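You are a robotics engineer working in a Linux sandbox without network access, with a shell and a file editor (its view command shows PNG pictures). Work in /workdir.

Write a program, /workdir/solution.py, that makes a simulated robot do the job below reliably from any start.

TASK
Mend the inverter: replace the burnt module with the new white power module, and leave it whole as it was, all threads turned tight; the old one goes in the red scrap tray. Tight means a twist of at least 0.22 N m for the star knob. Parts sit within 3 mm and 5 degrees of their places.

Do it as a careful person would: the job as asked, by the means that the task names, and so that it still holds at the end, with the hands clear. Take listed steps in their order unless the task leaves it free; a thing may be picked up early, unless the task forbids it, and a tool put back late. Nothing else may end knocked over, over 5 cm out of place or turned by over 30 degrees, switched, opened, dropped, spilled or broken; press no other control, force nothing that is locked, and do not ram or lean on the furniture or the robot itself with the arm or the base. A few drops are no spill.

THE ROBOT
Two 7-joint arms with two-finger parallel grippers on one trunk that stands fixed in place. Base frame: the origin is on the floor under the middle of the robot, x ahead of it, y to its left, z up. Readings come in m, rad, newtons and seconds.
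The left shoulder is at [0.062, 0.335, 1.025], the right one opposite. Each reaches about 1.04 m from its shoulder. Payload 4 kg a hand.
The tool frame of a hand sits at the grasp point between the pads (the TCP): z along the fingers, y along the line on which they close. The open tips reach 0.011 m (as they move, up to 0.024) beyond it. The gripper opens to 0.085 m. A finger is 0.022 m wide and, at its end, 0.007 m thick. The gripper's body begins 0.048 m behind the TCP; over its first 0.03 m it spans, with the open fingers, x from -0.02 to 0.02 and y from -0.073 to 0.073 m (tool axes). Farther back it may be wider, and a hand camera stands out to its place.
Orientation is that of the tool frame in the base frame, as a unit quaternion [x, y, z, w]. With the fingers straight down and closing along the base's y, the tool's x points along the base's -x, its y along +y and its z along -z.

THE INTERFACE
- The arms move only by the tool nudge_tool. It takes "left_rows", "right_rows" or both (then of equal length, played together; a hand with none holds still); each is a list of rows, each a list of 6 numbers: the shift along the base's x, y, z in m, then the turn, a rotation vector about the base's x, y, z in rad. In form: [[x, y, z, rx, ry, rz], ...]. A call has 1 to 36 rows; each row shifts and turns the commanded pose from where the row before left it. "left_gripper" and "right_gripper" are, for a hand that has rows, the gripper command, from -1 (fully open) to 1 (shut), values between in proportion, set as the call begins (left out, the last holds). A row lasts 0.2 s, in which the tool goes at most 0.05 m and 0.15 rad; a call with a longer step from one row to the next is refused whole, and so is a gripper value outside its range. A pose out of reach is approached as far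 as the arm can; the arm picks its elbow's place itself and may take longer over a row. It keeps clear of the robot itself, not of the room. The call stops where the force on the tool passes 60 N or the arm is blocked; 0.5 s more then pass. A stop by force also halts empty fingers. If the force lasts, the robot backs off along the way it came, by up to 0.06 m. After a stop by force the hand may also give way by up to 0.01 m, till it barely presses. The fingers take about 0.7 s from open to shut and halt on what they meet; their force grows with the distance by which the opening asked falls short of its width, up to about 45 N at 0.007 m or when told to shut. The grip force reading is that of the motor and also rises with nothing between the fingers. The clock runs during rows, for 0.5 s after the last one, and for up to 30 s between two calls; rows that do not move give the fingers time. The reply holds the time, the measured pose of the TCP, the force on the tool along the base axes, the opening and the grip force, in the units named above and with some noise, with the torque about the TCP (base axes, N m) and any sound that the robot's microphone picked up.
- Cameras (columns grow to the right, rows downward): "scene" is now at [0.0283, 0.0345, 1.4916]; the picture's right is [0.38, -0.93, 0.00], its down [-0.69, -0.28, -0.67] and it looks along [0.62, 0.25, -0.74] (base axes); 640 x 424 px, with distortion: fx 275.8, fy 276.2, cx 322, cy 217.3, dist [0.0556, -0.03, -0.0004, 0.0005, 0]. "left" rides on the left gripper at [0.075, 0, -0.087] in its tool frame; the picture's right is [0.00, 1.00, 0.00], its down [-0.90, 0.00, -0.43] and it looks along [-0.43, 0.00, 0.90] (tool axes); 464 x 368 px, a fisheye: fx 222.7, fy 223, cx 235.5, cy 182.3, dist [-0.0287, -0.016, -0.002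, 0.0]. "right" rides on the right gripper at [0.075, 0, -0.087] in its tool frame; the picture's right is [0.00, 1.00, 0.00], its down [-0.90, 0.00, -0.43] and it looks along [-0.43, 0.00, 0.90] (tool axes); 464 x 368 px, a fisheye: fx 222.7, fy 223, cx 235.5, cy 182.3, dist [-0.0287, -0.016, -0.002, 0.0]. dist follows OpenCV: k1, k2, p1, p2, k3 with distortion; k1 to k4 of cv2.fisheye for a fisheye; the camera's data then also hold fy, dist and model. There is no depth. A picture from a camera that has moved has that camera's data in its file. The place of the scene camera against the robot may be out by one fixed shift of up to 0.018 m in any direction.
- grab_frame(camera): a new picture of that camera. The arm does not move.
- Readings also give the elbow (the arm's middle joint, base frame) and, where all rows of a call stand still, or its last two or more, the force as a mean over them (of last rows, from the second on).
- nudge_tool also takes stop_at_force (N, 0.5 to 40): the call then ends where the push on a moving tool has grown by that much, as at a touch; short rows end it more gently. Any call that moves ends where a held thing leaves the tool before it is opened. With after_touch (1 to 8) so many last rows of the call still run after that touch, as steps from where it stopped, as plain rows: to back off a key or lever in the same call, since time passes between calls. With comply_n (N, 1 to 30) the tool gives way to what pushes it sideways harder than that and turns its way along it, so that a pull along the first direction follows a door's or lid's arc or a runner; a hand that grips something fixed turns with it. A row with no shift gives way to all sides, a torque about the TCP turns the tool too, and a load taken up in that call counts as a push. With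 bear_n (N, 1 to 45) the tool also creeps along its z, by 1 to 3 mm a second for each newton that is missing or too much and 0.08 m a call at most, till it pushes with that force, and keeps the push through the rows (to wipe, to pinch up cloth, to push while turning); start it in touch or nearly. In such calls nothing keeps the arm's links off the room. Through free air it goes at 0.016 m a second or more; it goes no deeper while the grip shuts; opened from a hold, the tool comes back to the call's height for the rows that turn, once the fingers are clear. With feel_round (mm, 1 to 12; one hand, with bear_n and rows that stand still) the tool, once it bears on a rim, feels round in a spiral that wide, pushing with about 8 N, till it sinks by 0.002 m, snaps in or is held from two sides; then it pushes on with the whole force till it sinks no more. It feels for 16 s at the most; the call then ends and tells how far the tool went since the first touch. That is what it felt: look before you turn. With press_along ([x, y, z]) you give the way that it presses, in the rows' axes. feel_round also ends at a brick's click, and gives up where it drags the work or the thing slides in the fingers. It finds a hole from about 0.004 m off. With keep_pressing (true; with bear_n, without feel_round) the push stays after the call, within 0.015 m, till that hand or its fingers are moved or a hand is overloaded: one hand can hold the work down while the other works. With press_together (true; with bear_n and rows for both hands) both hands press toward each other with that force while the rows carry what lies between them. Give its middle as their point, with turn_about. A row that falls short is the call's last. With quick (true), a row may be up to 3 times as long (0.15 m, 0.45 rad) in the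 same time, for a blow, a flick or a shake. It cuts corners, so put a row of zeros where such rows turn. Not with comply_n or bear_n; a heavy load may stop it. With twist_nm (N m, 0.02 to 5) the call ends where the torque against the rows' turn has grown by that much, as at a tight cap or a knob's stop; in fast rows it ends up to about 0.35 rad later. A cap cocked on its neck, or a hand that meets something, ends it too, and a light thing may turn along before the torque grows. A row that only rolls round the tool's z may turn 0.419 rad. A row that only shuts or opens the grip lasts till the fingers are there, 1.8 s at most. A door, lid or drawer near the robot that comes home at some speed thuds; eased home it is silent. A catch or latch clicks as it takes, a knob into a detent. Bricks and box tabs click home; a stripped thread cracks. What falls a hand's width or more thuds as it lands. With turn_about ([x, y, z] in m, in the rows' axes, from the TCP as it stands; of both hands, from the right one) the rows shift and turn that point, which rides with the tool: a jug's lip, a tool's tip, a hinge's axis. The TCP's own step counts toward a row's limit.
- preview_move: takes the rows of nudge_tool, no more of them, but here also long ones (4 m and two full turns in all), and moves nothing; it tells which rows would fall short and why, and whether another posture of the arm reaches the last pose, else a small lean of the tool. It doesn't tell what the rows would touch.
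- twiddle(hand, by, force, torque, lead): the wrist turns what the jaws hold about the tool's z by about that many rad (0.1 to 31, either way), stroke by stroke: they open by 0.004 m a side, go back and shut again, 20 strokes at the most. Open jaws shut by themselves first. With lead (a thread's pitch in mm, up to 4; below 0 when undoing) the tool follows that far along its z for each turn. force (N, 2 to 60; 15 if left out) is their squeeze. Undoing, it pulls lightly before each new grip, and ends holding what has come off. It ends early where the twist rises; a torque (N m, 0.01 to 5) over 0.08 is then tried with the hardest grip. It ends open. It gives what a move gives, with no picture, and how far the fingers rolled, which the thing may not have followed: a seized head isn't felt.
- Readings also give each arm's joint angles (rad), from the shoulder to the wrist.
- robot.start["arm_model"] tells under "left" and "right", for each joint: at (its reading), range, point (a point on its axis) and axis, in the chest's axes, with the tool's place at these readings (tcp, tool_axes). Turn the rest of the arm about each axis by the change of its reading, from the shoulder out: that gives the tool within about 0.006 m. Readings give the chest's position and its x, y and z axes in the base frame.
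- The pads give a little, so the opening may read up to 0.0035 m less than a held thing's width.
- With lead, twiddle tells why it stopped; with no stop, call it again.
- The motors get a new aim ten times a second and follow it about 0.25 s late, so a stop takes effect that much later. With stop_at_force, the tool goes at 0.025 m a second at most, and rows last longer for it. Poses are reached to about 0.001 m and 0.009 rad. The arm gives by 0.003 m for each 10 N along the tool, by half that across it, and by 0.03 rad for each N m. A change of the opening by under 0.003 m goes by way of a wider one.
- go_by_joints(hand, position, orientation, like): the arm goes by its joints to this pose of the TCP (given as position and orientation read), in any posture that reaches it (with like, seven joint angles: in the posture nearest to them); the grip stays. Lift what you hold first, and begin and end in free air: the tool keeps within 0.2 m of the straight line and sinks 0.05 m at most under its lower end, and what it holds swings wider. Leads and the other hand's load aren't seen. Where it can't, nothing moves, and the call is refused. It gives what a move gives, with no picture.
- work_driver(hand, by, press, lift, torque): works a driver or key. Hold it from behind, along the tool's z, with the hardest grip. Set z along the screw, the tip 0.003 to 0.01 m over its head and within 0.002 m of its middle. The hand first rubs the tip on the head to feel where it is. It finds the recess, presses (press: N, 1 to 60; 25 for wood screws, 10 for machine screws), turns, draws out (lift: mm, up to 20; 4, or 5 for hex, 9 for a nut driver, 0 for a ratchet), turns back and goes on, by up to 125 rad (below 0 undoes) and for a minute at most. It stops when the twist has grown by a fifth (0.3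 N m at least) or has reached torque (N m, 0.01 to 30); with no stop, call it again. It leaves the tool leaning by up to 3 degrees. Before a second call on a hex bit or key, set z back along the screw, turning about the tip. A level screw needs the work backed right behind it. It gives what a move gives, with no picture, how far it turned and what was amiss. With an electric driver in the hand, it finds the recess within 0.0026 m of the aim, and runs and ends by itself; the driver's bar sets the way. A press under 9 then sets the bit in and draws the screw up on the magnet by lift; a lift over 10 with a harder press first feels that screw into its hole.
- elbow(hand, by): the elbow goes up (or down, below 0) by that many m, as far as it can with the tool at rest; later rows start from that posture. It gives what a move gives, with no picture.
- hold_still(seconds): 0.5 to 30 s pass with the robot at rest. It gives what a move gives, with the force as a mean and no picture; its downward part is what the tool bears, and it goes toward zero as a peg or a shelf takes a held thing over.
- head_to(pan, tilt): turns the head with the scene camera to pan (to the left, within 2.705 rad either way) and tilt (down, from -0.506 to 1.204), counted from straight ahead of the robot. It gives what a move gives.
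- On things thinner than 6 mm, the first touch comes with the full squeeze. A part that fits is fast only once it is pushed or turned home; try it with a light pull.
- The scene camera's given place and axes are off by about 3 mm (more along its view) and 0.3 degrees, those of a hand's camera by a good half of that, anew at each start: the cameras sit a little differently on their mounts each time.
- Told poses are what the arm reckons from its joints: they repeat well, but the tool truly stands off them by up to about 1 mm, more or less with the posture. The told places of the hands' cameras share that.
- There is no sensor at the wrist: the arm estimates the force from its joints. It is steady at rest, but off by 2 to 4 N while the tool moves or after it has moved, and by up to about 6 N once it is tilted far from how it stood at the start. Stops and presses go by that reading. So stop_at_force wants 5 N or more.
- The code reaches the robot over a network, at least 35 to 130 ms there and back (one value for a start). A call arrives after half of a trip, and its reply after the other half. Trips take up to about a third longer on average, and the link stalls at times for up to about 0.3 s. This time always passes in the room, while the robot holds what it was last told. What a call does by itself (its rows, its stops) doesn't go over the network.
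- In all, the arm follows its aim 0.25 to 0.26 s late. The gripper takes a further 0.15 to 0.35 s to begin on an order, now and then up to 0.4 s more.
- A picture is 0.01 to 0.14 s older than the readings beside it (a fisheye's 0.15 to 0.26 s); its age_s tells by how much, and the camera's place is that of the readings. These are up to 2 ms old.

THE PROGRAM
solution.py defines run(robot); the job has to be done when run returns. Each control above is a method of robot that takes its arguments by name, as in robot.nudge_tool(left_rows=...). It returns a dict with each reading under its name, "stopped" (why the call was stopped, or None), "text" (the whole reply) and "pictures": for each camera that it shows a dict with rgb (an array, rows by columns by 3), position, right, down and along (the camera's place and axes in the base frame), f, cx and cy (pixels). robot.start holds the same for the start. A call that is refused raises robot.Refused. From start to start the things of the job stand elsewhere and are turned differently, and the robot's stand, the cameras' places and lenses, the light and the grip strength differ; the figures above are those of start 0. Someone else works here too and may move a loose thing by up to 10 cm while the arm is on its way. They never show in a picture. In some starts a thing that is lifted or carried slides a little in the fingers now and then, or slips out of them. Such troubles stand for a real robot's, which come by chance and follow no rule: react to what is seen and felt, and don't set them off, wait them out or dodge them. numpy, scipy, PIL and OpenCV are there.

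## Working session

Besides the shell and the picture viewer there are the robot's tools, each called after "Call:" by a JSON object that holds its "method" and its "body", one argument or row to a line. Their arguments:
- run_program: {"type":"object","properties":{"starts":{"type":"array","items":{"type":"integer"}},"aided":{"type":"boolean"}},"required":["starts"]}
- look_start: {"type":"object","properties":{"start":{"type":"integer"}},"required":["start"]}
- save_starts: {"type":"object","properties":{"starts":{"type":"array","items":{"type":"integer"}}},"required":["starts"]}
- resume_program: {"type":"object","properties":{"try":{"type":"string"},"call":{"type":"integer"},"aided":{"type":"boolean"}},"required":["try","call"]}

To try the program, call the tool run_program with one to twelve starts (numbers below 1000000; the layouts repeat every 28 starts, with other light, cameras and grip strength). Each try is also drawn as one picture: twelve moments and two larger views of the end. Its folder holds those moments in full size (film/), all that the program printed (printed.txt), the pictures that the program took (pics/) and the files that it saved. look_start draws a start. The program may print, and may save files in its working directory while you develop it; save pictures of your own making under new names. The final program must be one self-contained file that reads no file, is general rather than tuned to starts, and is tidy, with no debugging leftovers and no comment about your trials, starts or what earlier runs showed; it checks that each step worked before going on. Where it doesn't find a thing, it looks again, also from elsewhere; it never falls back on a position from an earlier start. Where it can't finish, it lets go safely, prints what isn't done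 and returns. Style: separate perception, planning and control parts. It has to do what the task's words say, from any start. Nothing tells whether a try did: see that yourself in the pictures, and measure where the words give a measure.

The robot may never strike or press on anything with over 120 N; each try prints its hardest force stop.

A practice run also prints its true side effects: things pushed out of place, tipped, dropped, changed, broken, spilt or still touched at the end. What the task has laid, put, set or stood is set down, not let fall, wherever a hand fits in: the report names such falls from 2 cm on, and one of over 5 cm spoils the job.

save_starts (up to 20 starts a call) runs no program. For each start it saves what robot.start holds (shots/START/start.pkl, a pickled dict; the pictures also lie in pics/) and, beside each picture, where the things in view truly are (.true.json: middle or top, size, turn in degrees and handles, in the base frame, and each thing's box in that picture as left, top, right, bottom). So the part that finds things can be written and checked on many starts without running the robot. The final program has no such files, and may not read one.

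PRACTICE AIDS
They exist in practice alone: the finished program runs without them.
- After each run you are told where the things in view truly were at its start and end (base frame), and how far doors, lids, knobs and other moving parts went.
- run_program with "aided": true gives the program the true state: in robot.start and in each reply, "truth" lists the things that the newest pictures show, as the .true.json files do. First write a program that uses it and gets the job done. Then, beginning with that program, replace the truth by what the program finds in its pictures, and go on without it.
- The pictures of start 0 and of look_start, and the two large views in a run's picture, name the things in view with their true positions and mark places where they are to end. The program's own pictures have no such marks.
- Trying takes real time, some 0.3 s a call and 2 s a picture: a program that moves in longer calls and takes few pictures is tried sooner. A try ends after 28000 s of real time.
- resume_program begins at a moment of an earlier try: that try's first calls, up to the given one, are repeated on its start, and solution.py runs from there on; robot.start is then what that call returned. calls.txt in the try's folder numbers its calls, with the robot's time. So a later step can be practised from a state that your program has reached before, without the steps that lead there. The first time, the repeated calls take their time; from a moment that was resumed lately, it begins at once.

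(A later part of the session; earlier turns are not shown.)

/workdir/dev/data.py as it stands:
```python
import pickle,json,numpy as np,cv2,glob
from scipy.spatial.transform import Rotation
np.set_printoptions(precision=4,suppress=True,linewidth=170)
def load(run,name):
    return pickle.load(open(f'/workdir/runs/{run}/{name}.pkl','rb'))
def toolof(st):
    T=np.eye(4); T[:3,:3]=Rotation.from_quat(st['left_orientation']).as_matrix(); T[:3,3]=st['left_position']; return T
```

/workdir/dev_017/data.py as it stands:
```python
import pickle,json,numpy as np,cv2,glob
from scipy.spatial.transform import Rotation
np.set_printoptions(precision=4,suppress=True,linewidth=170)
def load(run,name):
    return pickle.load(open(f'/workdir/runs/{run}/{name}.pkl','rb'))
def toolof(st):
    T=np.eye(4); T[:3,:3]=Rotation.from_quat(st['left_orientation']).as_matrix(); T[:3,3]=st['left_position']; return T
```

```bash
cd /workdir && cat dev/p5_job.py dev/p9_dev.py
```

```text
# ======================================================================================
# The job
# ======================================================================================

GUARD_NAME, KNOB_NAME, BAR_NAME, TRAY_NAME = "guard", "knob", "clamp bar", "scrap tray"
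NEW_NAME, BURNT_NAME, SOUND_NAME = "new module", "burnt module", "sound module"

GUARD_PLACE = pose(PLATE * Z)      # places on the heat sink
BAR_PLACE = pose((PLATE + 0.022) * Z)
KNOB_PLACE = pose((PLATE + 0.032) * Z)
SEAT_PLACES = [pose((x, 0, PLATE), np.pi / 2 * Z) for x in SEATS]

SURE = 0.6                         # the least score of a fit that is acted on
TIGHT = 0.38                       # N m: well over the 0.22 asked for, far below what the thread bears
ATTEMPTS = 5


def nearest_turn(frame, thing):
    """Of the poses that look like this one, the one turned most like the thing's last pose."""
    turn = yaw_of(thing.frame) - yaw_of(frame)
    return frame @ pose(turn=(turn - wrapped(turn, thing.shape.period)) * Z)


def like_turns(place, period):
    return [place @ pose(turn=turn * Z) for turn in np.arange(0, 2 * np.pi - 0.01, period)]


class Repair:
    def __init__(self, robot):
        self.robot = robot
        self.arm = Arm(robot)
        self.scene = None
        self.load = None           # the held part, with its pose in the tool frame
        self.grip = None
        self.seat = None           # the place of the burnt module on the heat sink

    # ---- moving and looking ----

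    def move_to(self, goal):
        points = hand_points(self.arm.opening)
        if self.load:
            load = apply(self.load.frame, self.load.shape.points)
            points = np.vstack([points, load, load + 0.25 * self.load.shape.size[2] * Z])     # it may slide
        posture = self.arm.posture
        goal = posture.within_reach(goal)
        crossing = plan_crossing(self.scene, posture, self.arm.aim, goal, points)
        self.arm.travel(crossing)
        if distance(crossing[-1], goal) > 0.001:
            self.arm.descend(goal)

    def carried(self):
        return [self.load.at(self.arm.tool @ self.load.frame)] if self.load else []

    def look_from(self, tool):
        self.move_to(tool)
        return self.arm.look()

    def find_inverter(self):
        """The guard's pose, roughly, with the hand brought over it."""
        for pan in (None, 0.4, 0.9, -0.1):
            if pan is not None:
                self.robot.head_to(pan=pan, tilt=0.85)
            view = View(self.robot.grab_frame(camera="scene")["pictures"]["scene"])
            fits = []
            for level in np.arange(0.68, 0.91, 0.05):
                ahead = view.eye + view.axes[2] * (level - view.eye[2]) / view.axes[2, 2]
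                fits.append(search([view], Thing(GUARD_NAME, GUARD, pose(ahead)), (), 0.4, UPRIGHT))
            for fit in sorted(fits, key=lambda fit: -fit.score)[:2]:
                position = fit.frame[:3, 3]
                above = fingers_down([*(position[:2] - 0.1 * unit(position[:2])), max(position[2] + 0.2, 1.02)], -1.57)
                self.arm.take_posture(self.arm.posture.within_reach(above))
                fit = search([self.arm.look()], Thing(GUARD_NAME, GUARD, fit.frame), (), 0.15, UPRIGHT)
                if fit.score > 0.75:
                    return fit.frame
        raise Failure("the inverter was not found")

    def survey(self):
        """Measure the inverter from all round, which also calibrates the camera, and map the bench."""
        stow_right_arm(self.robot)
        self.arm.open_to(0.085)
        guard = Thing(GUARD_NAME, GUARD, self.find_inverter())
        for _ in range(ATTEMPTS):
            self.scene = Scene(guard.frame @ inverse(GUARD_PLACE))
            self.scene.put(guard, mounted=True)
            views = [self.look_from(fingers_down(apply(guard.frame, height * Z), yaw))
                     for height, yaw in ((0.18, -0.1), (0.18, -3.1), (0.18, -1.57), (0.11, -1.57))]
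            guard = guard.at(search(views[2:], guard, (), 0.15, UPRIGHT).frame)
            self.arm.camera_error, fit = calibrate(views, guard)
            if fit.score > 0.85:
                break
        else:
            raise Failure("the inverter could not be measured")
        self.scene = scene = Scene(fit.frame @ inverse(GUARD_PLACE))
        parts = [(GUARD_NAME, GUARD, GUARD_PLACE), (KNOB_NAME, KNOB, KNOB_PLACE), (BAR_NAME, BAR, BAR_PLACE),
                 *[(f"module {index}", WHITE_MODULE, place) for index, place in enumerate(SEAT_PLACES)]]
        for name, shape, place in parts:
            scene.put(Thing(name, shape, scene.sink.frame @ place), mounted=True)
        for name, shape in ((TRAY_NAME, TRAY), (NEW_NAME, WHITE_MODULE)):
            thing = Thing(name, shape, scene.sink.frame)
            fit = search(views[:3], thing, scene.others(), 0.4)
            scene.put(thing.at(fit.frame) if fit.score > SURE else self.hunt(thing))
        for view in views:
            scene.map_bench(view)

    def obstacles(self, name):
        """The things that may hide this one, wherever it may be."""
        riders = self.scene.mounted if name == SINK_NAME else ()
        return self.scene.others(name, *riders) + self.carried()

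    def hunt(self, thing, level=None):
        """Look for a thing that is not where it should be, from more and more places."""
        scene = self.scene
        around = [thing.frame[:3, 3], *[scene.sink.frame[:3, 3] + shift for shift in (-0.12 * X, -0.2 * Y, 0.2 * Y)]]
        for centre in around:
            for yaw in (-1.57, -3.1, -0.3):
                view = self.look_from(fingers_down([*centre[:2], scene.level + 0.2], yaw))
                flat = thing.at(pose([*centre[:2], level or scene.level], yaw_of(thing.frame) * Z))
                fit = search([view], flat, self.obstacles(thing.name), 0.3)
                if fit.score > SURE:
                    return thing.at(nearest_turn(fit.frame, thing))
        raise Failure(f"the {thing.name} was not found")

    def measure(self, view, thing):
        """The thing as the view shows it, at or near its last place, or None."""
        fit = fit_pose([view], thing, self.scene.others(thing.name) + self.carried())
        if fit.confirmed - fit.refuted < 0.7 or fit.visible < 0.3:
            fit = max(fit, search([view], thing, self.obstacles(thing.name), 0.15), key=lambda fit: fit.score)
            if fit.score < SURE:
                return None
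        return thing.at(nearest_turn(fit.frame, thing))

    def locate(self, name, viewpoint):
        """Measure a thing from the viewpoint, a function of the thing, following it if it has been moved."""
        scene = self.scene
        for _ in range(ATTEMPTS):
            known, mounted = scene.things[name], name in scene.mounted
            view = self.look_from(viewpoint(known))
            seen = self.measure(view, known)
            found = seen or self.hunt(known, known.frame[2, 3] if mounted else None)
            scene.put(scene.sink.at(found.frame @ inverse(known.frame) @ scene.sink.frame) if mounted else found)
            if seen and distance(seen.frame, known.frame) < 0.012:
                scene.map_bench(view, self.carried())
                return view
        raise Failure(f"the {name} could not be measured")

    def locate_sink(self):
        """Measure the heat sink with the camera right over it; from beside it while the guard is in the hand."""
        def viewpoint(sink):
            above = fingers_down(apply(sink.frame, 0.16 * Z), wrapped(yaw_of(sink.frame) + np.pi / 2, np.pi) - np.pi / 2)
            return above @ pose(-0.085 * Y if self.load and self.load.shape is GUARD else -0.055 * X)
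        return self.locate(SINK_NAME, viewpoint)

    def locate_part(self, name):
        scene = self.scene
        if name not in scene.mounted or name == GUARD_NAME:
            self.locate(name, lambda thing: raised(plan_grip(scene, thing, self.arm.posture)[1], 0.055))
            return
        view = self.locate_sink()
        part = scene.things[name]
        turns = np.arange(4) * np.pi / 12 if part.shape is KNOB else [0]
        spread = np.array([0.0003, 0.0003, 1e-6, 1e-6, 1e-6, 0.2 if part.shape is KNOB else 0.02])
        fits = [fit_pose([view], part.at(part.frame @ pose(turn=turn * Z)), scene.others(name), spread, (3, 2))
                for turn in turns]
        fit = max(fits, key=lambda fit: fit.score)
        if fit.refuted > 0.6:
            scene.put(self.hunt(part))
            return self.locate_part(name)
        scene.put(part.at(fit.frame), mounted=True)

    # ---- handling ----

    def close_on(self, name):
        """Look at the part, and take it between the fingers."""
        arm = self.arm
        arm.open_to(0.085)
        self.locate_part(name)
        part = self.scene.things[name]
        self.grip, tool = plan_grip(self.scene, part, arm.posture)
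        arm.open_to(self.grip.opening)
        self.move_to(raised(tool, 0.035))
        if arm.lower_to(tool, 10) > 0.003:
            raise Mishap("the fingers met something on the way down")
        arm.grasp(self.grip.width)
        return part

    def lift(self, part):
        """Note how the gripped part lies in the hand, and take it up, clear of whatever it sat on."""
        start, mounted = self.arm.tool, part.name in self.scene.mounted
        held = inverse(start) @ part.frame
        held[1, 3] = 0
        self.load = part.at(held)
        self.scene.remove(part.name)
        if not self.arm.rise(0.02, stop_at_force=20):
            self.arm.lower_to(start)
            self.let_go(mounted)
            raise Mishap("it is stuck")

    def pick(self, name):
        part = self.close_on(name)
        fit = fit_pose([self.arm.look()], part, self.scene.others(name), IN_PLACE, (4, 2))
        self.lift(part.at(fit.frame) if fit.confirmed > 0.5 else part)

    def allow_for_slide(self, view):
        """See how far the held part has slid down between the fingers, and reckon with that from now on."""
        expected = self.carried()[0]
        fit = slide_of(view, expected)
        slide = expected.frame[2, 3] - fit.frame[2, 3]
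        if fit.confirmed < 0.25 or slide < 0.0015:
            return 0.0
        self.load = self.load.at(inverse(view.tool) @ fit.frame)
        return slide

    def open_and_rise(self):
        self.arm.open_to(self.grip.opening)
        self.arm.rise(0.03)

    def let_go(self, mounted=False):
        part, self.load = self.carried()[0], None
        self.scene.put(part, mounted)
        self.open_and_rise()

    def lower_load(self, tool, margin):
        """Lower the held part until it rests. Tells whether it got to within the margin of its goal."""
        short = self.arm.set_down(tool)
        if short > margin:
            short -= self.allow_for_slide(self.arm.look())
        return abs(short) < margin

    def release_pose(self, places):
        """The best of these places for the held part, and the tool's pose for it."""
        place = plan_release(self.scene, places, self.load, self.grip.opening, self.arm.posture)
        return place, place @ inverse(self.load.frame)

    def put_down(self, places):
        """Set the held part down at one of the places. Tells whether it came to rest at the right height."""
        place, tool = self.release_pose(places)
        self.move_to(raised(tool, 0.03))
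        if not self.lower_load(tool, 0.0085):
            self.arm.rise(0.02)
            return False
        part = self.carried()[0]
        self.let_go()
        self.scene.put(part.at(pose([*part.frame[:2, 3], place[2, 3]], yaw_of(part.frame) * Z)))
        return True

    def park(self):
        for _ in range(ATTEMPTS):
            place = plan_parking(self.scene, self.carried()[0], self.arm.posture)
            if place is None:
                break
            if self.put_down(like_turns(place, self.load.shape.period)):
                return
            self.scene.bare &= self.load.at(place).floor_gap(self.scene.grid) > 0
        raise Failure(f"there is no room on the bench for the {self.load.name}")

    def fit_in(self, place, depth):
        """Bring the held part to its place on the heat sink and down the last depth. Tells whether it went home."""
        arm = self.arm
        if self.grip is not GRIPS[self.load.shape][0]:
            raise Mishap("it needs another grip")
        self.allow_for_slide(self.locate_sink())
        place, tool = self.release_pose(like_turns(self.scene.sink.frame @ place, self.load.shape.period))
        self.move_to(raised(tool, depth + 0.016))
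        arm.descend(raised(tool, depth + 0.006))
        if self.lower_load(tool, depth / 2):
            return True
        arm.feel_for_hole()
        return abs(self.carried()[0].frame[2, 3] - place[2, 3]) < depth / 2

    def install(self, name, place, depth, push=None):
        """Take the part up, put it in its place on the heat sink, and push it home."""
        self.pick(name)
        if not self.fit_in(place, depth):
            self.arm.rise(depth + 0.01)
            raise Mishap("it did not go home")
        if push:
            self.arm.lower_to(raised(self.arm.aim, -0.012), push)
        part = self.carried()[0]
        self.let_go()
        self.scene.put(part.at(nearest_turn(self.scene.sink.frame @ place, part)), mounted=True)

    def unscrew(self):
        """Turn the gripped knob off its thread."""
        for _ in range(10):
            self.arm.spin(-31)
            if "come off" in self.arm.stopped:
                return self.arm.grasp(self.grip.width)
        raise Failure("the knob does not come off its thread")

    def check_by_eye(self, name, place):
        """Make sure by a look that the part sits in its place on the heat sink."""
        scene = self.scene
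        self.arm.open_to(0.085)
        view = self.locate_sink()
        part = scene.things[name]
        part = part.at(nearest_turn(scene.sink.frame @ place, part))
        fit = fit_pose([view], part, scene.others(name), reaches=(5, 3, 2))
        off = step_between(part.frame, fit.frame)
        if fit.refuted > 0.3 or np.linalg.norm(off[:3]) > 0.0025 or abs(off[5]) > 0.075:
            scene.put(part.at(fit.frame))
            raise Mishap("it does not sit in its place")

    def feel_top(self, name):
        """The height at which the shut fingers meet the top of the part."""
        part = self.scene.things[name]
        top = apply(part.frame, (part.shape.size[2] + tip_reach(0)) * Z)
        tool = min((fingers_down(top, yaw_of(part.frame) + turn) for turn in (-np.pi / 2, np.pi / 2)),
                   key=self.arm.posture.awkwardness)
        self.arm.open_to(0)
        self.move_to(raised(tool, 0.02))
        self.arm.set_down(tool)
        return self.arm.tool[2, 3]

    def recover(self):
        """After a mishap: get the hand empty and clear."""
        for _ in range(ATTEMPTS):
            try:
                if self.load and self.arm.held_width:
                    self.arm.rise(0.02)
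                    self.park()
                elif self.load:
                    lost, self.load = self.carried()[0], None
                    self.scene.put(lost.at(level_with(lost.frame, self.scene.sink.frame)))
                    self.arm.rise(0.02)
                    self.arm.open_to(0.085)
                    self.scene.put(self.hunt(lost))
                else:
                    self.arm.open_to(min(self.arm.opening + 0.014, 0.085))
                    self.arm.rise(0.04)
                return
            except Mishap as mishap:
                print(f"  while recovering: {mishap}")
        raise Failure("the hand could not be freed")

    # ---- the steps ----

    def take_off_guard(self):
        self.pick(GUARD_NAME)
        self.park()

    def take_off_knob(self):
        arm = self.arm
        knob = self.close_on(KNOB_NAME)
        if KNOB_NAME in self.scene.mounted:
            held = inverse(arm.tool) @ knob.frame
            arm.wrench(0.5, 1.0)
            self.unscrew()
            knob = knob.at(arm.tool @ held)
        self.lift(knob)
        self.park()

    def take_off_bar(self):
        self.pick(BAR_NAME)
        self.park()

    def find_burnt_module(self):
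        scene = self.scene
        self.arm.open_to(0.085)
        view = self.locate_sink()
        shades = [darkness(view, scene.things[f"module {index}"]) for index in range(len(SEATS))]
        if np.ptp(shades) < 0.25:
            raise Mishap("neither module looks burnt")
        self.seat = SEAT_PLACES[np.argmax(shades)]
        for index, (name, shape) in zip(np.argsort(shades), ((SOUND_NAME, WHITE_MODULE), (BURNT_NAME, BURNT_MODULE))):
            scene.remove(f"module {index}")
            scene.put(Thing(name, shape, scene.sink.frame @ SEAT_PLACES[index]), mounted=True)

    def scrap_burnt_module(self):
        scene = self.scene

        def places_in(tray):
            return like_turns(raised(tray.frame, 0.004), np.pi / 2)

        self.pick(BURNT_NAME)
        self.locate(TRAY_NAME, lambda tray: raised(self.release_pose(places_in(tray))[1] @ pose(-0.05 * X), 0.08))
        if not self.put_down(places_in(scene.things[TRAY_NAME])):
            raise Mishap("it did not reach the floor of the tray")
        self.arm.open_to(0.085)
        viewpoint = raised(self.arm.aim @ pose(-0.05 * X), 0.05)
        view = self.locate(TRAY_NAME, lambda tray: viewpoint)
        module, tray = scene.things[BURNT_NAME], scene.things[TRAY_NAME]
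        if darkness(view, module) < 0.4 or tray.floor_gap(apply(module.frame, module.shape.points)).max() > 0:
            raise Mishap("it does not lie in the tray")

    def fit_new_module(self):
        self.install(NEW_NAME, self.seat, 0.005)
        if abs(self.feel_top(NEW_NAME) - self.feel_top(SOUND_NAME)) > 0.0015:
            raise Mishap("it is not level with the other module")

    def fit_bar(self):
        self.install(BAR_NAME, BAR_PLACE, STUD_TOP - BAR_PLACE[2, 3])
        self.check_by_eye(BAR_NAME, BAR_PLACE)

    def fit_knob(self):
        arm = self.arm
        if KNOB_NAME in self.scene.mounted:
            self.take_off_knob()
        self.pick(KNOB_NAME)
        if not self.fit_in(pose((STUD_TOP - 0.0045) * Z), 0.0045):
            self.unscrew()
            raise Mishap("it did not find the thread")
        knob, self.load = self.carried()[0], None
        self.scene.put(knob.at(self.scene.sink.frame @ KNOB_PLACE), mounted=True)
        turns = 0
        while turns < 12:
            turns += max(arm.spin(12, torque=0.25), 0.5) / (2 * np.pi)
            if "twist" in arm.stopped:
                break
        if not 4.5 < turns < 12:
            raise Mishap("it did not run down its thread")
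        self.open_and_rise()

    def tighten_knob(self):
        """Turn the knob until it holds the full torque without giving way."""
        arm = self.arm
        self.close_on(KNOB_NAME)
        for _ in range(3):
            before = arm.tool
            if arm.wrench(-0.6, TIGHT) and abs(step_between(before, arm.tool)[5]) < 0.06:
                break
        else:
            raise Mishap("it is not tight yet")
        self.open_and_rise()
        self.check_by_eye(BAR_NAME, BAR_PLACE)

    def fit_guard(self):
        snaps = self.arm.snaps
        self.install(GUARD_NAME, GUARD_PLACE, 0.01, push=20)
        if self.arm.snaps == snaps:
            raise Mishap("it did not snap in")
        self.check_by_eye(GUARD_NAME, GUARD_PLACE)

    def do(self, step):
        for _ in range(ATTEMPTS):
            try:
                return step()
            except (Mishap, self.robot.Refused) as mishap:
                print(f"{step.__name__.replace('_', ' ')}: {mishap}; trying again")
                self.recover()
        raise Failure("it went wrong too often")

    def withdraw(self):
        """Set down what is held, and take the hand up and back from the work."""
        arm = self.arm
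        try:
            if self.load and arm.held_width:
                self.park()
        except (Mishap, Failure, self.robot.Refused):
            if arm.held_width:
                arm.lower_to(level_with(arm.aim, self.scene.sink.frame))
        self.load = None
        arm.open_to(min(arm.opening + 0.014, 0.085))
        arm.rise(0.03)
        if self.scene:
            self.move_to(level_with(pose(-0.1 * X) @ arm.aim, raised(self.scene.sink.frame, 0.25)))


def run(robot):
    repair = Repair(robot)
    steps = [repair.survey, repair.take_off_guard, repair.take_off_knob, repair.take_off_bar,
             repair.find_burnt_module, repair.scrap_burnt_module, repair.fit_new_module, repair.fit_bar,
             repair.fit_knob, repair.tighten_knob, repair.fit_guard]
    try:
        while steps:
            repair.do(steps[0])
            steps.pop(0)
        print("The inverter is mended, and the burnt module lies in the scrap tray.")
    except (Failure, robot.Refused) as failure:
        print(f"Stopped: {failure}. Not done:", ", ".join(step.__name__.replace("_", " ") for step in steps))
    try:
        repair.withdraw()
    except (Mishap, robot.Refused) as mishap:
        print(f"The hand is not clear of the work: {mishap}")


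# ---- DEV ONLY ----
import pickle as _pk, traceback as _tb
np.set_printoptions(precision=4, suppress=True, linewidth=200)
_LOG = open('log.txt', 'w', buffering=1)
def _log(*a): print(*a, file=_LOG)
_print = print
def print(*a, **k):
    _print(*a, **k)
    if 'file' not in k: _print('PRINT', *a, file=_LOG)
def _fs(F): return f'{np.round(F[:3,3]*1e3,1)} yaw {np.degrees(yaw_of(F)):.1f} tilt {np.degrees(min(tilt_of(F),np.pi-tilt_of(F))):.1f}'
class _Rob:
    def __init__(s, r): s.r = r; s.start = r.start; s.Refused = r.Refused; s.n = 0; s.state = r.start; s.job = None
    def __getattr__(s, name):
        f = getattr(s.r, name)
        def g(**k):
            s.n += 1
            try: d = f(**k)
            except s.r.Refused as e: _log(s.n, name, 'REFUSED', e); raise
            if name == 'grab_frame':
                j = s.job
                _pk.dump({**d, 'state': {a: b for a, b in s.state.items() if a.startswith('left_')}, 'mount': j.arm.camera_error,
                          'things': {n: t.frame for n, t in j.scene.things.items()} if j.scene else {}, 'load': j.load and (j.load.name, j.load.frame)}, open(f'p{s.n:03d}.pkl', 'wb'))
                _log(s.n, 'PIC', '; '.join(f"{t['name'].split()[0]} {t['centre'][:2]} {t['foot_top_z'][0]} y{t['yaw']} t{t['tilt']}" for t in d.get('truth', []) if 'centre' in t and 'yaw' in t and t['name'].split()[-1] not in ('caddy', 'leaflet', 'cloth', 'mat', 'bin')))
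                return d
            s.state = d
            if name == 'twiddle' and 'fingers rolled' not in d: _log('KEYS', list(d))
            T = pose(d['left_position'], Rotation.from_quat(d['left_orientation']).as_rotvec())
            kk = {a: (f'{len(b)}x sum {np.round(np.sum(b,0)[:3]*1e3,1)} {np.degrees(np.sum(b,0)[5]):.1f}' if a.endswith('rows') else np.round(b, 2) if not isinstance(b, str) else b) for a, b in k.items()}
            extra = [l for l in d['text'].split('\n') if l and not l.startswith(('left_', 'right_', 'chest', 'head', 't:', 'left joints', 'right joints', 'done', 'stopped in'))]
            _log(s.n, f"t{d['t']:.0f}", name, ' '.join(f'{a}={b}' for a, b in kk.items()), '->', _fs(T @ pose(turn=np.pi*Y)), 'w', d['left_gripper_width'], 'F', d['left_wrist_force'], 'Tz', d['left_ft_torque'][2], 'j7', d['left_joint angles'][6], (d['stopped'] or '').replace('the force on the tool changed by as much as was asked; the commanded pose now lies on the row\'s line, as far along as the tool got','TOUCH').replace(' (left hand)',''), extra or '')
            return d
        return g
def _wrap(name):
    f = globals()[name]
    def g(views, thing, *a, **k):
        _depth.append(1)
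        try: r = f(views, thing, *a, **k)
        finally: _depth.pop()
        q = r[1] if name == 'calibrate' else r
        if not _depth: _log('     ', name, thing.name, _fs(q.frame), 'moved', np.round(step_between(thing.frame, q.frame)*1e3, 1), f'vis {q.visible:.2f} conf {q.confirmed:.2f} ref {q.refuted:.2f}', r[0] if name == 'calibrate' else '')
        return r
    globals()[name] = g
_depth = []
for _n in ('fit_pose', 'search', 'calibrate', 'slide_of'): _wrap(_n)
def _wrapm(cls, name, show=False):
    f = getattr(cls, name)
    def g(s, *a, **k):
        if not show: _log('==', name, *[x.__name__ if callable(x) else x for x in a if isinstance(x, str) or callable(x)])
        r = f(s, *a, **k)
        if show: _log('     ', name, '=', r, _fs(s.load.frame) if getattr(s, 'load', None) else '')
        return r
    setattr(cls, name, g)
for _n in ('do', 'close_on', 'park', 'fit_in', 'check_by_eye', 'recover', 'hunt', 'withdraw'): _wrapm(Repair, _n)
_wrapm(Repair, 'allow_for_slide', True); _wrapm(Arm, 'set_down', True); _wrapm(Repair, 'feel_top', True)
_init = Repair.__init__
def _i(s, robot): _init(s, robot); robot.job = s
Repair.__init__ = _i
_run = run
def run(robot):
    try: _run(_Rob(robot))
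    except Exception as e: _log(_tb.format_exc()); _print('CRASH', repr(e))
```

```bash
cd /workdir && cat dev/summ.py dev/vis.py && ls runs | tail -30 && grep -n "slipped\|left the tool" runs/01[5-9]*/log.txt | cut -c1-330
```

```text
import sys,glob,re
for f in sorted(glob.glob(f'/workdir/runs/{sys.argv[1]}/log.txt')):
    out=[];prev=''
    for l in open(f):
        if l.startswith('== do'): out.append('|'+''.join(w[0] for w in l.split()[2].split('_'))+':')
        elif 'set_down =' in l: out.append('%.1f'%(float(l.split()[2])*1e3))
        elif 'allow_for_slide' in l:
            m=re.search(r'moved \[(.*?)\].*conf (\S+)',prev)
            out.append('[s%s c%s]'%(m[1].split()[2],m[2]) if m else '[s?]')
        elif 'feel_top =' in l: out.append('top%.1f'%(float(l.split()[2])*1e3))
        elif l.startswith('PRINT'): out.append('<'+l[6:].strip().replace('; trying again','')[:60]+'>')
        elif l.startswith('== hunt'): out.append('HUNT')
        elif 'Traceback' in l: out.append('CRASH')
        if 'feel_round' in l: out.append('FEEL'+(re.search(r'touch: (\[.*?\])',l) or [0,''])[1])
        if 'twist_nm=0.' in l: out.append('W'+re.search(r'row (\d+)|$',l)[0])
        for h in re.findall(r'heard: ([a-z, ]*)',l): out.append(h.upper())
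        if 'passed its limit' in l or 'blocked' in l: out.append('FORCESTOP')
        if 'left the tool' in l: out.append('SLIP')
        prev=l
    print(f.split('/')[-2],' '.join(out).replace('<The inverter is mended, and the burnt module lies in the scr>','DONE').replace('Wrow ','W'))
import sys; sys.path.insert(0,'/workdir/dev')
from data import *
import os
for f in ('p1_geometry','p2_perception','p3_planning'):
    if os.path.exists(f'/workdir/dev/{f}.py'): exec(open(f'/workdir/dev/{f}.py').read())
def mkview(run,name,mount=np.zeros(6),w=None):
    d=load(run,name); p=list(d['pictures'].values())[0]
    if p['model']!='fisheye': return View(p),d
    if d.get('state'): T=toolof(d['state']); w=d['state']['left_gripper_width']
    else:
        C=np.eye(4); C[:3,:3]=np.array([p['right'],p['down'],p['along']]).T; C[:3,3]=p['position']
        s=pickle.load(open('/workdir/shots/%s/start.pkl'%run.split('start')[1],'rb')); q=s['pictures']['left']
        C0=np.eye(4); C0[:3,:3]=np.array([q['right'],q['down'],q['along']]).T; C0[:3,3]=q['position']
        T=C@inverse(C0)@toolof(s); w=w or 0.085
    return View(p,T,w).remount(mount),d
def draw(view,things=(),others=(),sc=2,hand=False,base=None):
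    im=view.rgb if base is None else base
    im=cv2.resize((255*(im/255.)**0.75).astype(np.uint8)[:,:,::-1].copy(),None,fx=sc,fy=sc,interpolation=cv2.INTER_CUBIC)
    P=lambda q:tuple(int(round(((x+0.5)*sc-0.5)*16)) for x in q)
    if hand:
        for pr in view.hand.shape.prisms:
            for q in view.project(apply(view.hand.frame,pr.edge_points)): cv2.circle(im,P(q),12,(255,255,0),-1,cv2.LINE_AA,4)
    for t in things:
        o=outline_of(view,t,[x for x in others if x is not t])
        if not len(o.points): continue
        e=find_edges(view,o,2)
        for q,x in zip(o.pixels,e): cv2.circle(im,P(q),16,(0,0,255) if np.isnan(x) else (0,255,0) if abs(x)<1.2 else (0,255,255),-1,cv2.LINE_AA,4)
    return im
def grid(ims,cols,out):
    h=max(i.shape[0] for i in ims); w=max(i.shape[1] for i in ims)
    M=np.zeros((h*((len(ims)+cols-1)//cols),w*cols,3),np.uint8)
    for k,i in enumerate(ims): M[h*(k//cols):h*(k//cols)+i.shape[0],w*(k%cols):w*(k%cols)+i.shape[1]]=i
    cv2.imwrite(out,M)
SH={'guard':GUARD,'heat sink':SINK,'bar':BAR,'knob':KNOB,'white':WHITE_MODULE,'burnt':BURNT_MODULE,'tray':TRAY}
def truths(d):
    out=[]
    for t in d['truth']:
        for k,s in SH.items():
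            if k in t['name'] and 'centre' in t:
                yaw=np.radians(t['yaw'])+(np.pi/2 if k in('white','burnt') else 0)
                n=k if not(k=='white' and t['centre'][2]>0.78 and abs(t['centre'][0]-.665)<.003 and abs((t['centre'][1]*1000+.5)//1%50-21)<2) else 'good'
                out.append(Thing(n,s,pose([*t['centre'][:2],t['foot_top_z'][0]],yaw*Z)))
    return out
NM={'new module':WHITE_MODULE,'burnt module':BURNT_MODULE,'guard':GUARD,'knob':KNOB,'clamp bar':BAR,'heat sink':SINK,'scrap tray':TRAY,'sound module':WHITE_MODULE,'module 0':WHITE_MODULE,'module 1':WHITE_MODULE}
def shot(run,n):
    d=load(run,n); v,d=mkview(run,n,d['mount'])
    o={k:Thing(k,NM[k],F) for k,F in d['things'].items()}
    if d['load']: o['load']=Thing(d['load'][0],NM[d['load'][0]],v.tool@d['load'][1])
    return v,o,d
def shots(pattern):
    for f in sorted(glob.glob(f'/workdir/runs/{pattern}/p[0-9]*.pkl')):
        yield f.split('/')[-2],os.path.basename(f)[:-4]
016_start0
016_start26
017_start10
017_start11
017_start12
017_start13
017_start14
017_start15
017_start16
017_start17
017_start26
017_start4
017_start6
017_start8
018_start10
018_start13
018_start14
018_start4
019_start10
019_start11
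019_start18
019_start19
019_start20
019_start21
019_start22
019_start24
019_start25
019_start26
019_start27
019_start6
runs/019_start21/log.txt:289:195 t730 nudge_tool left_rows=15x sum [ -85.  -244.8   82.2] -0.0 -> [666.  530.3 843.5] yaw -89.9 tilt 0.3 w 0.0019 F [1.0, 0.1, 0.4] Tz -0.19 j7 -1.077 stopped in row 3: the held thing left the tool; the commanded pose is now the measured one 
runs/019_start21/log.txt:290:PRINT fit guard: it slipped out of the fingers; trying again
runs/019_start22/log.txt:94:62 t336 nudge_tool left_rows=7x sum [-120.1    0.7   15. ] 0.0 -> [545.5 285.4 867.2] yaw -90.0 tilt 0.4 w 0.0 F [1.1, -1.0, -0.4] Tz 0.0 j7 -1.431 stopped in row 7: the held thing left the tool; the commanded pose is now the measured one ['heard: thud']
runs/019_start22/log.txt:95:PRINT take off bar: it slipped out of the fingers; trying again
runs/019_start25/log.txt:94:62 t338 nudge_tool left_rows=12x sum [-89.8 245.8  20. ] -0.0 -> [587.  546.8 872.8] yaw -89.7 tilt 0.3 w 0.0 F [-3.7, 0.6, 0.4] Tz 0.08 j7 -0.993 stopped in row 11: the held thing left the tool; the commanded pose is now the measured one 
runs/019_start25/log.txt:95:PRINT take off bar: it slipped out of the fingers; trying again
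```

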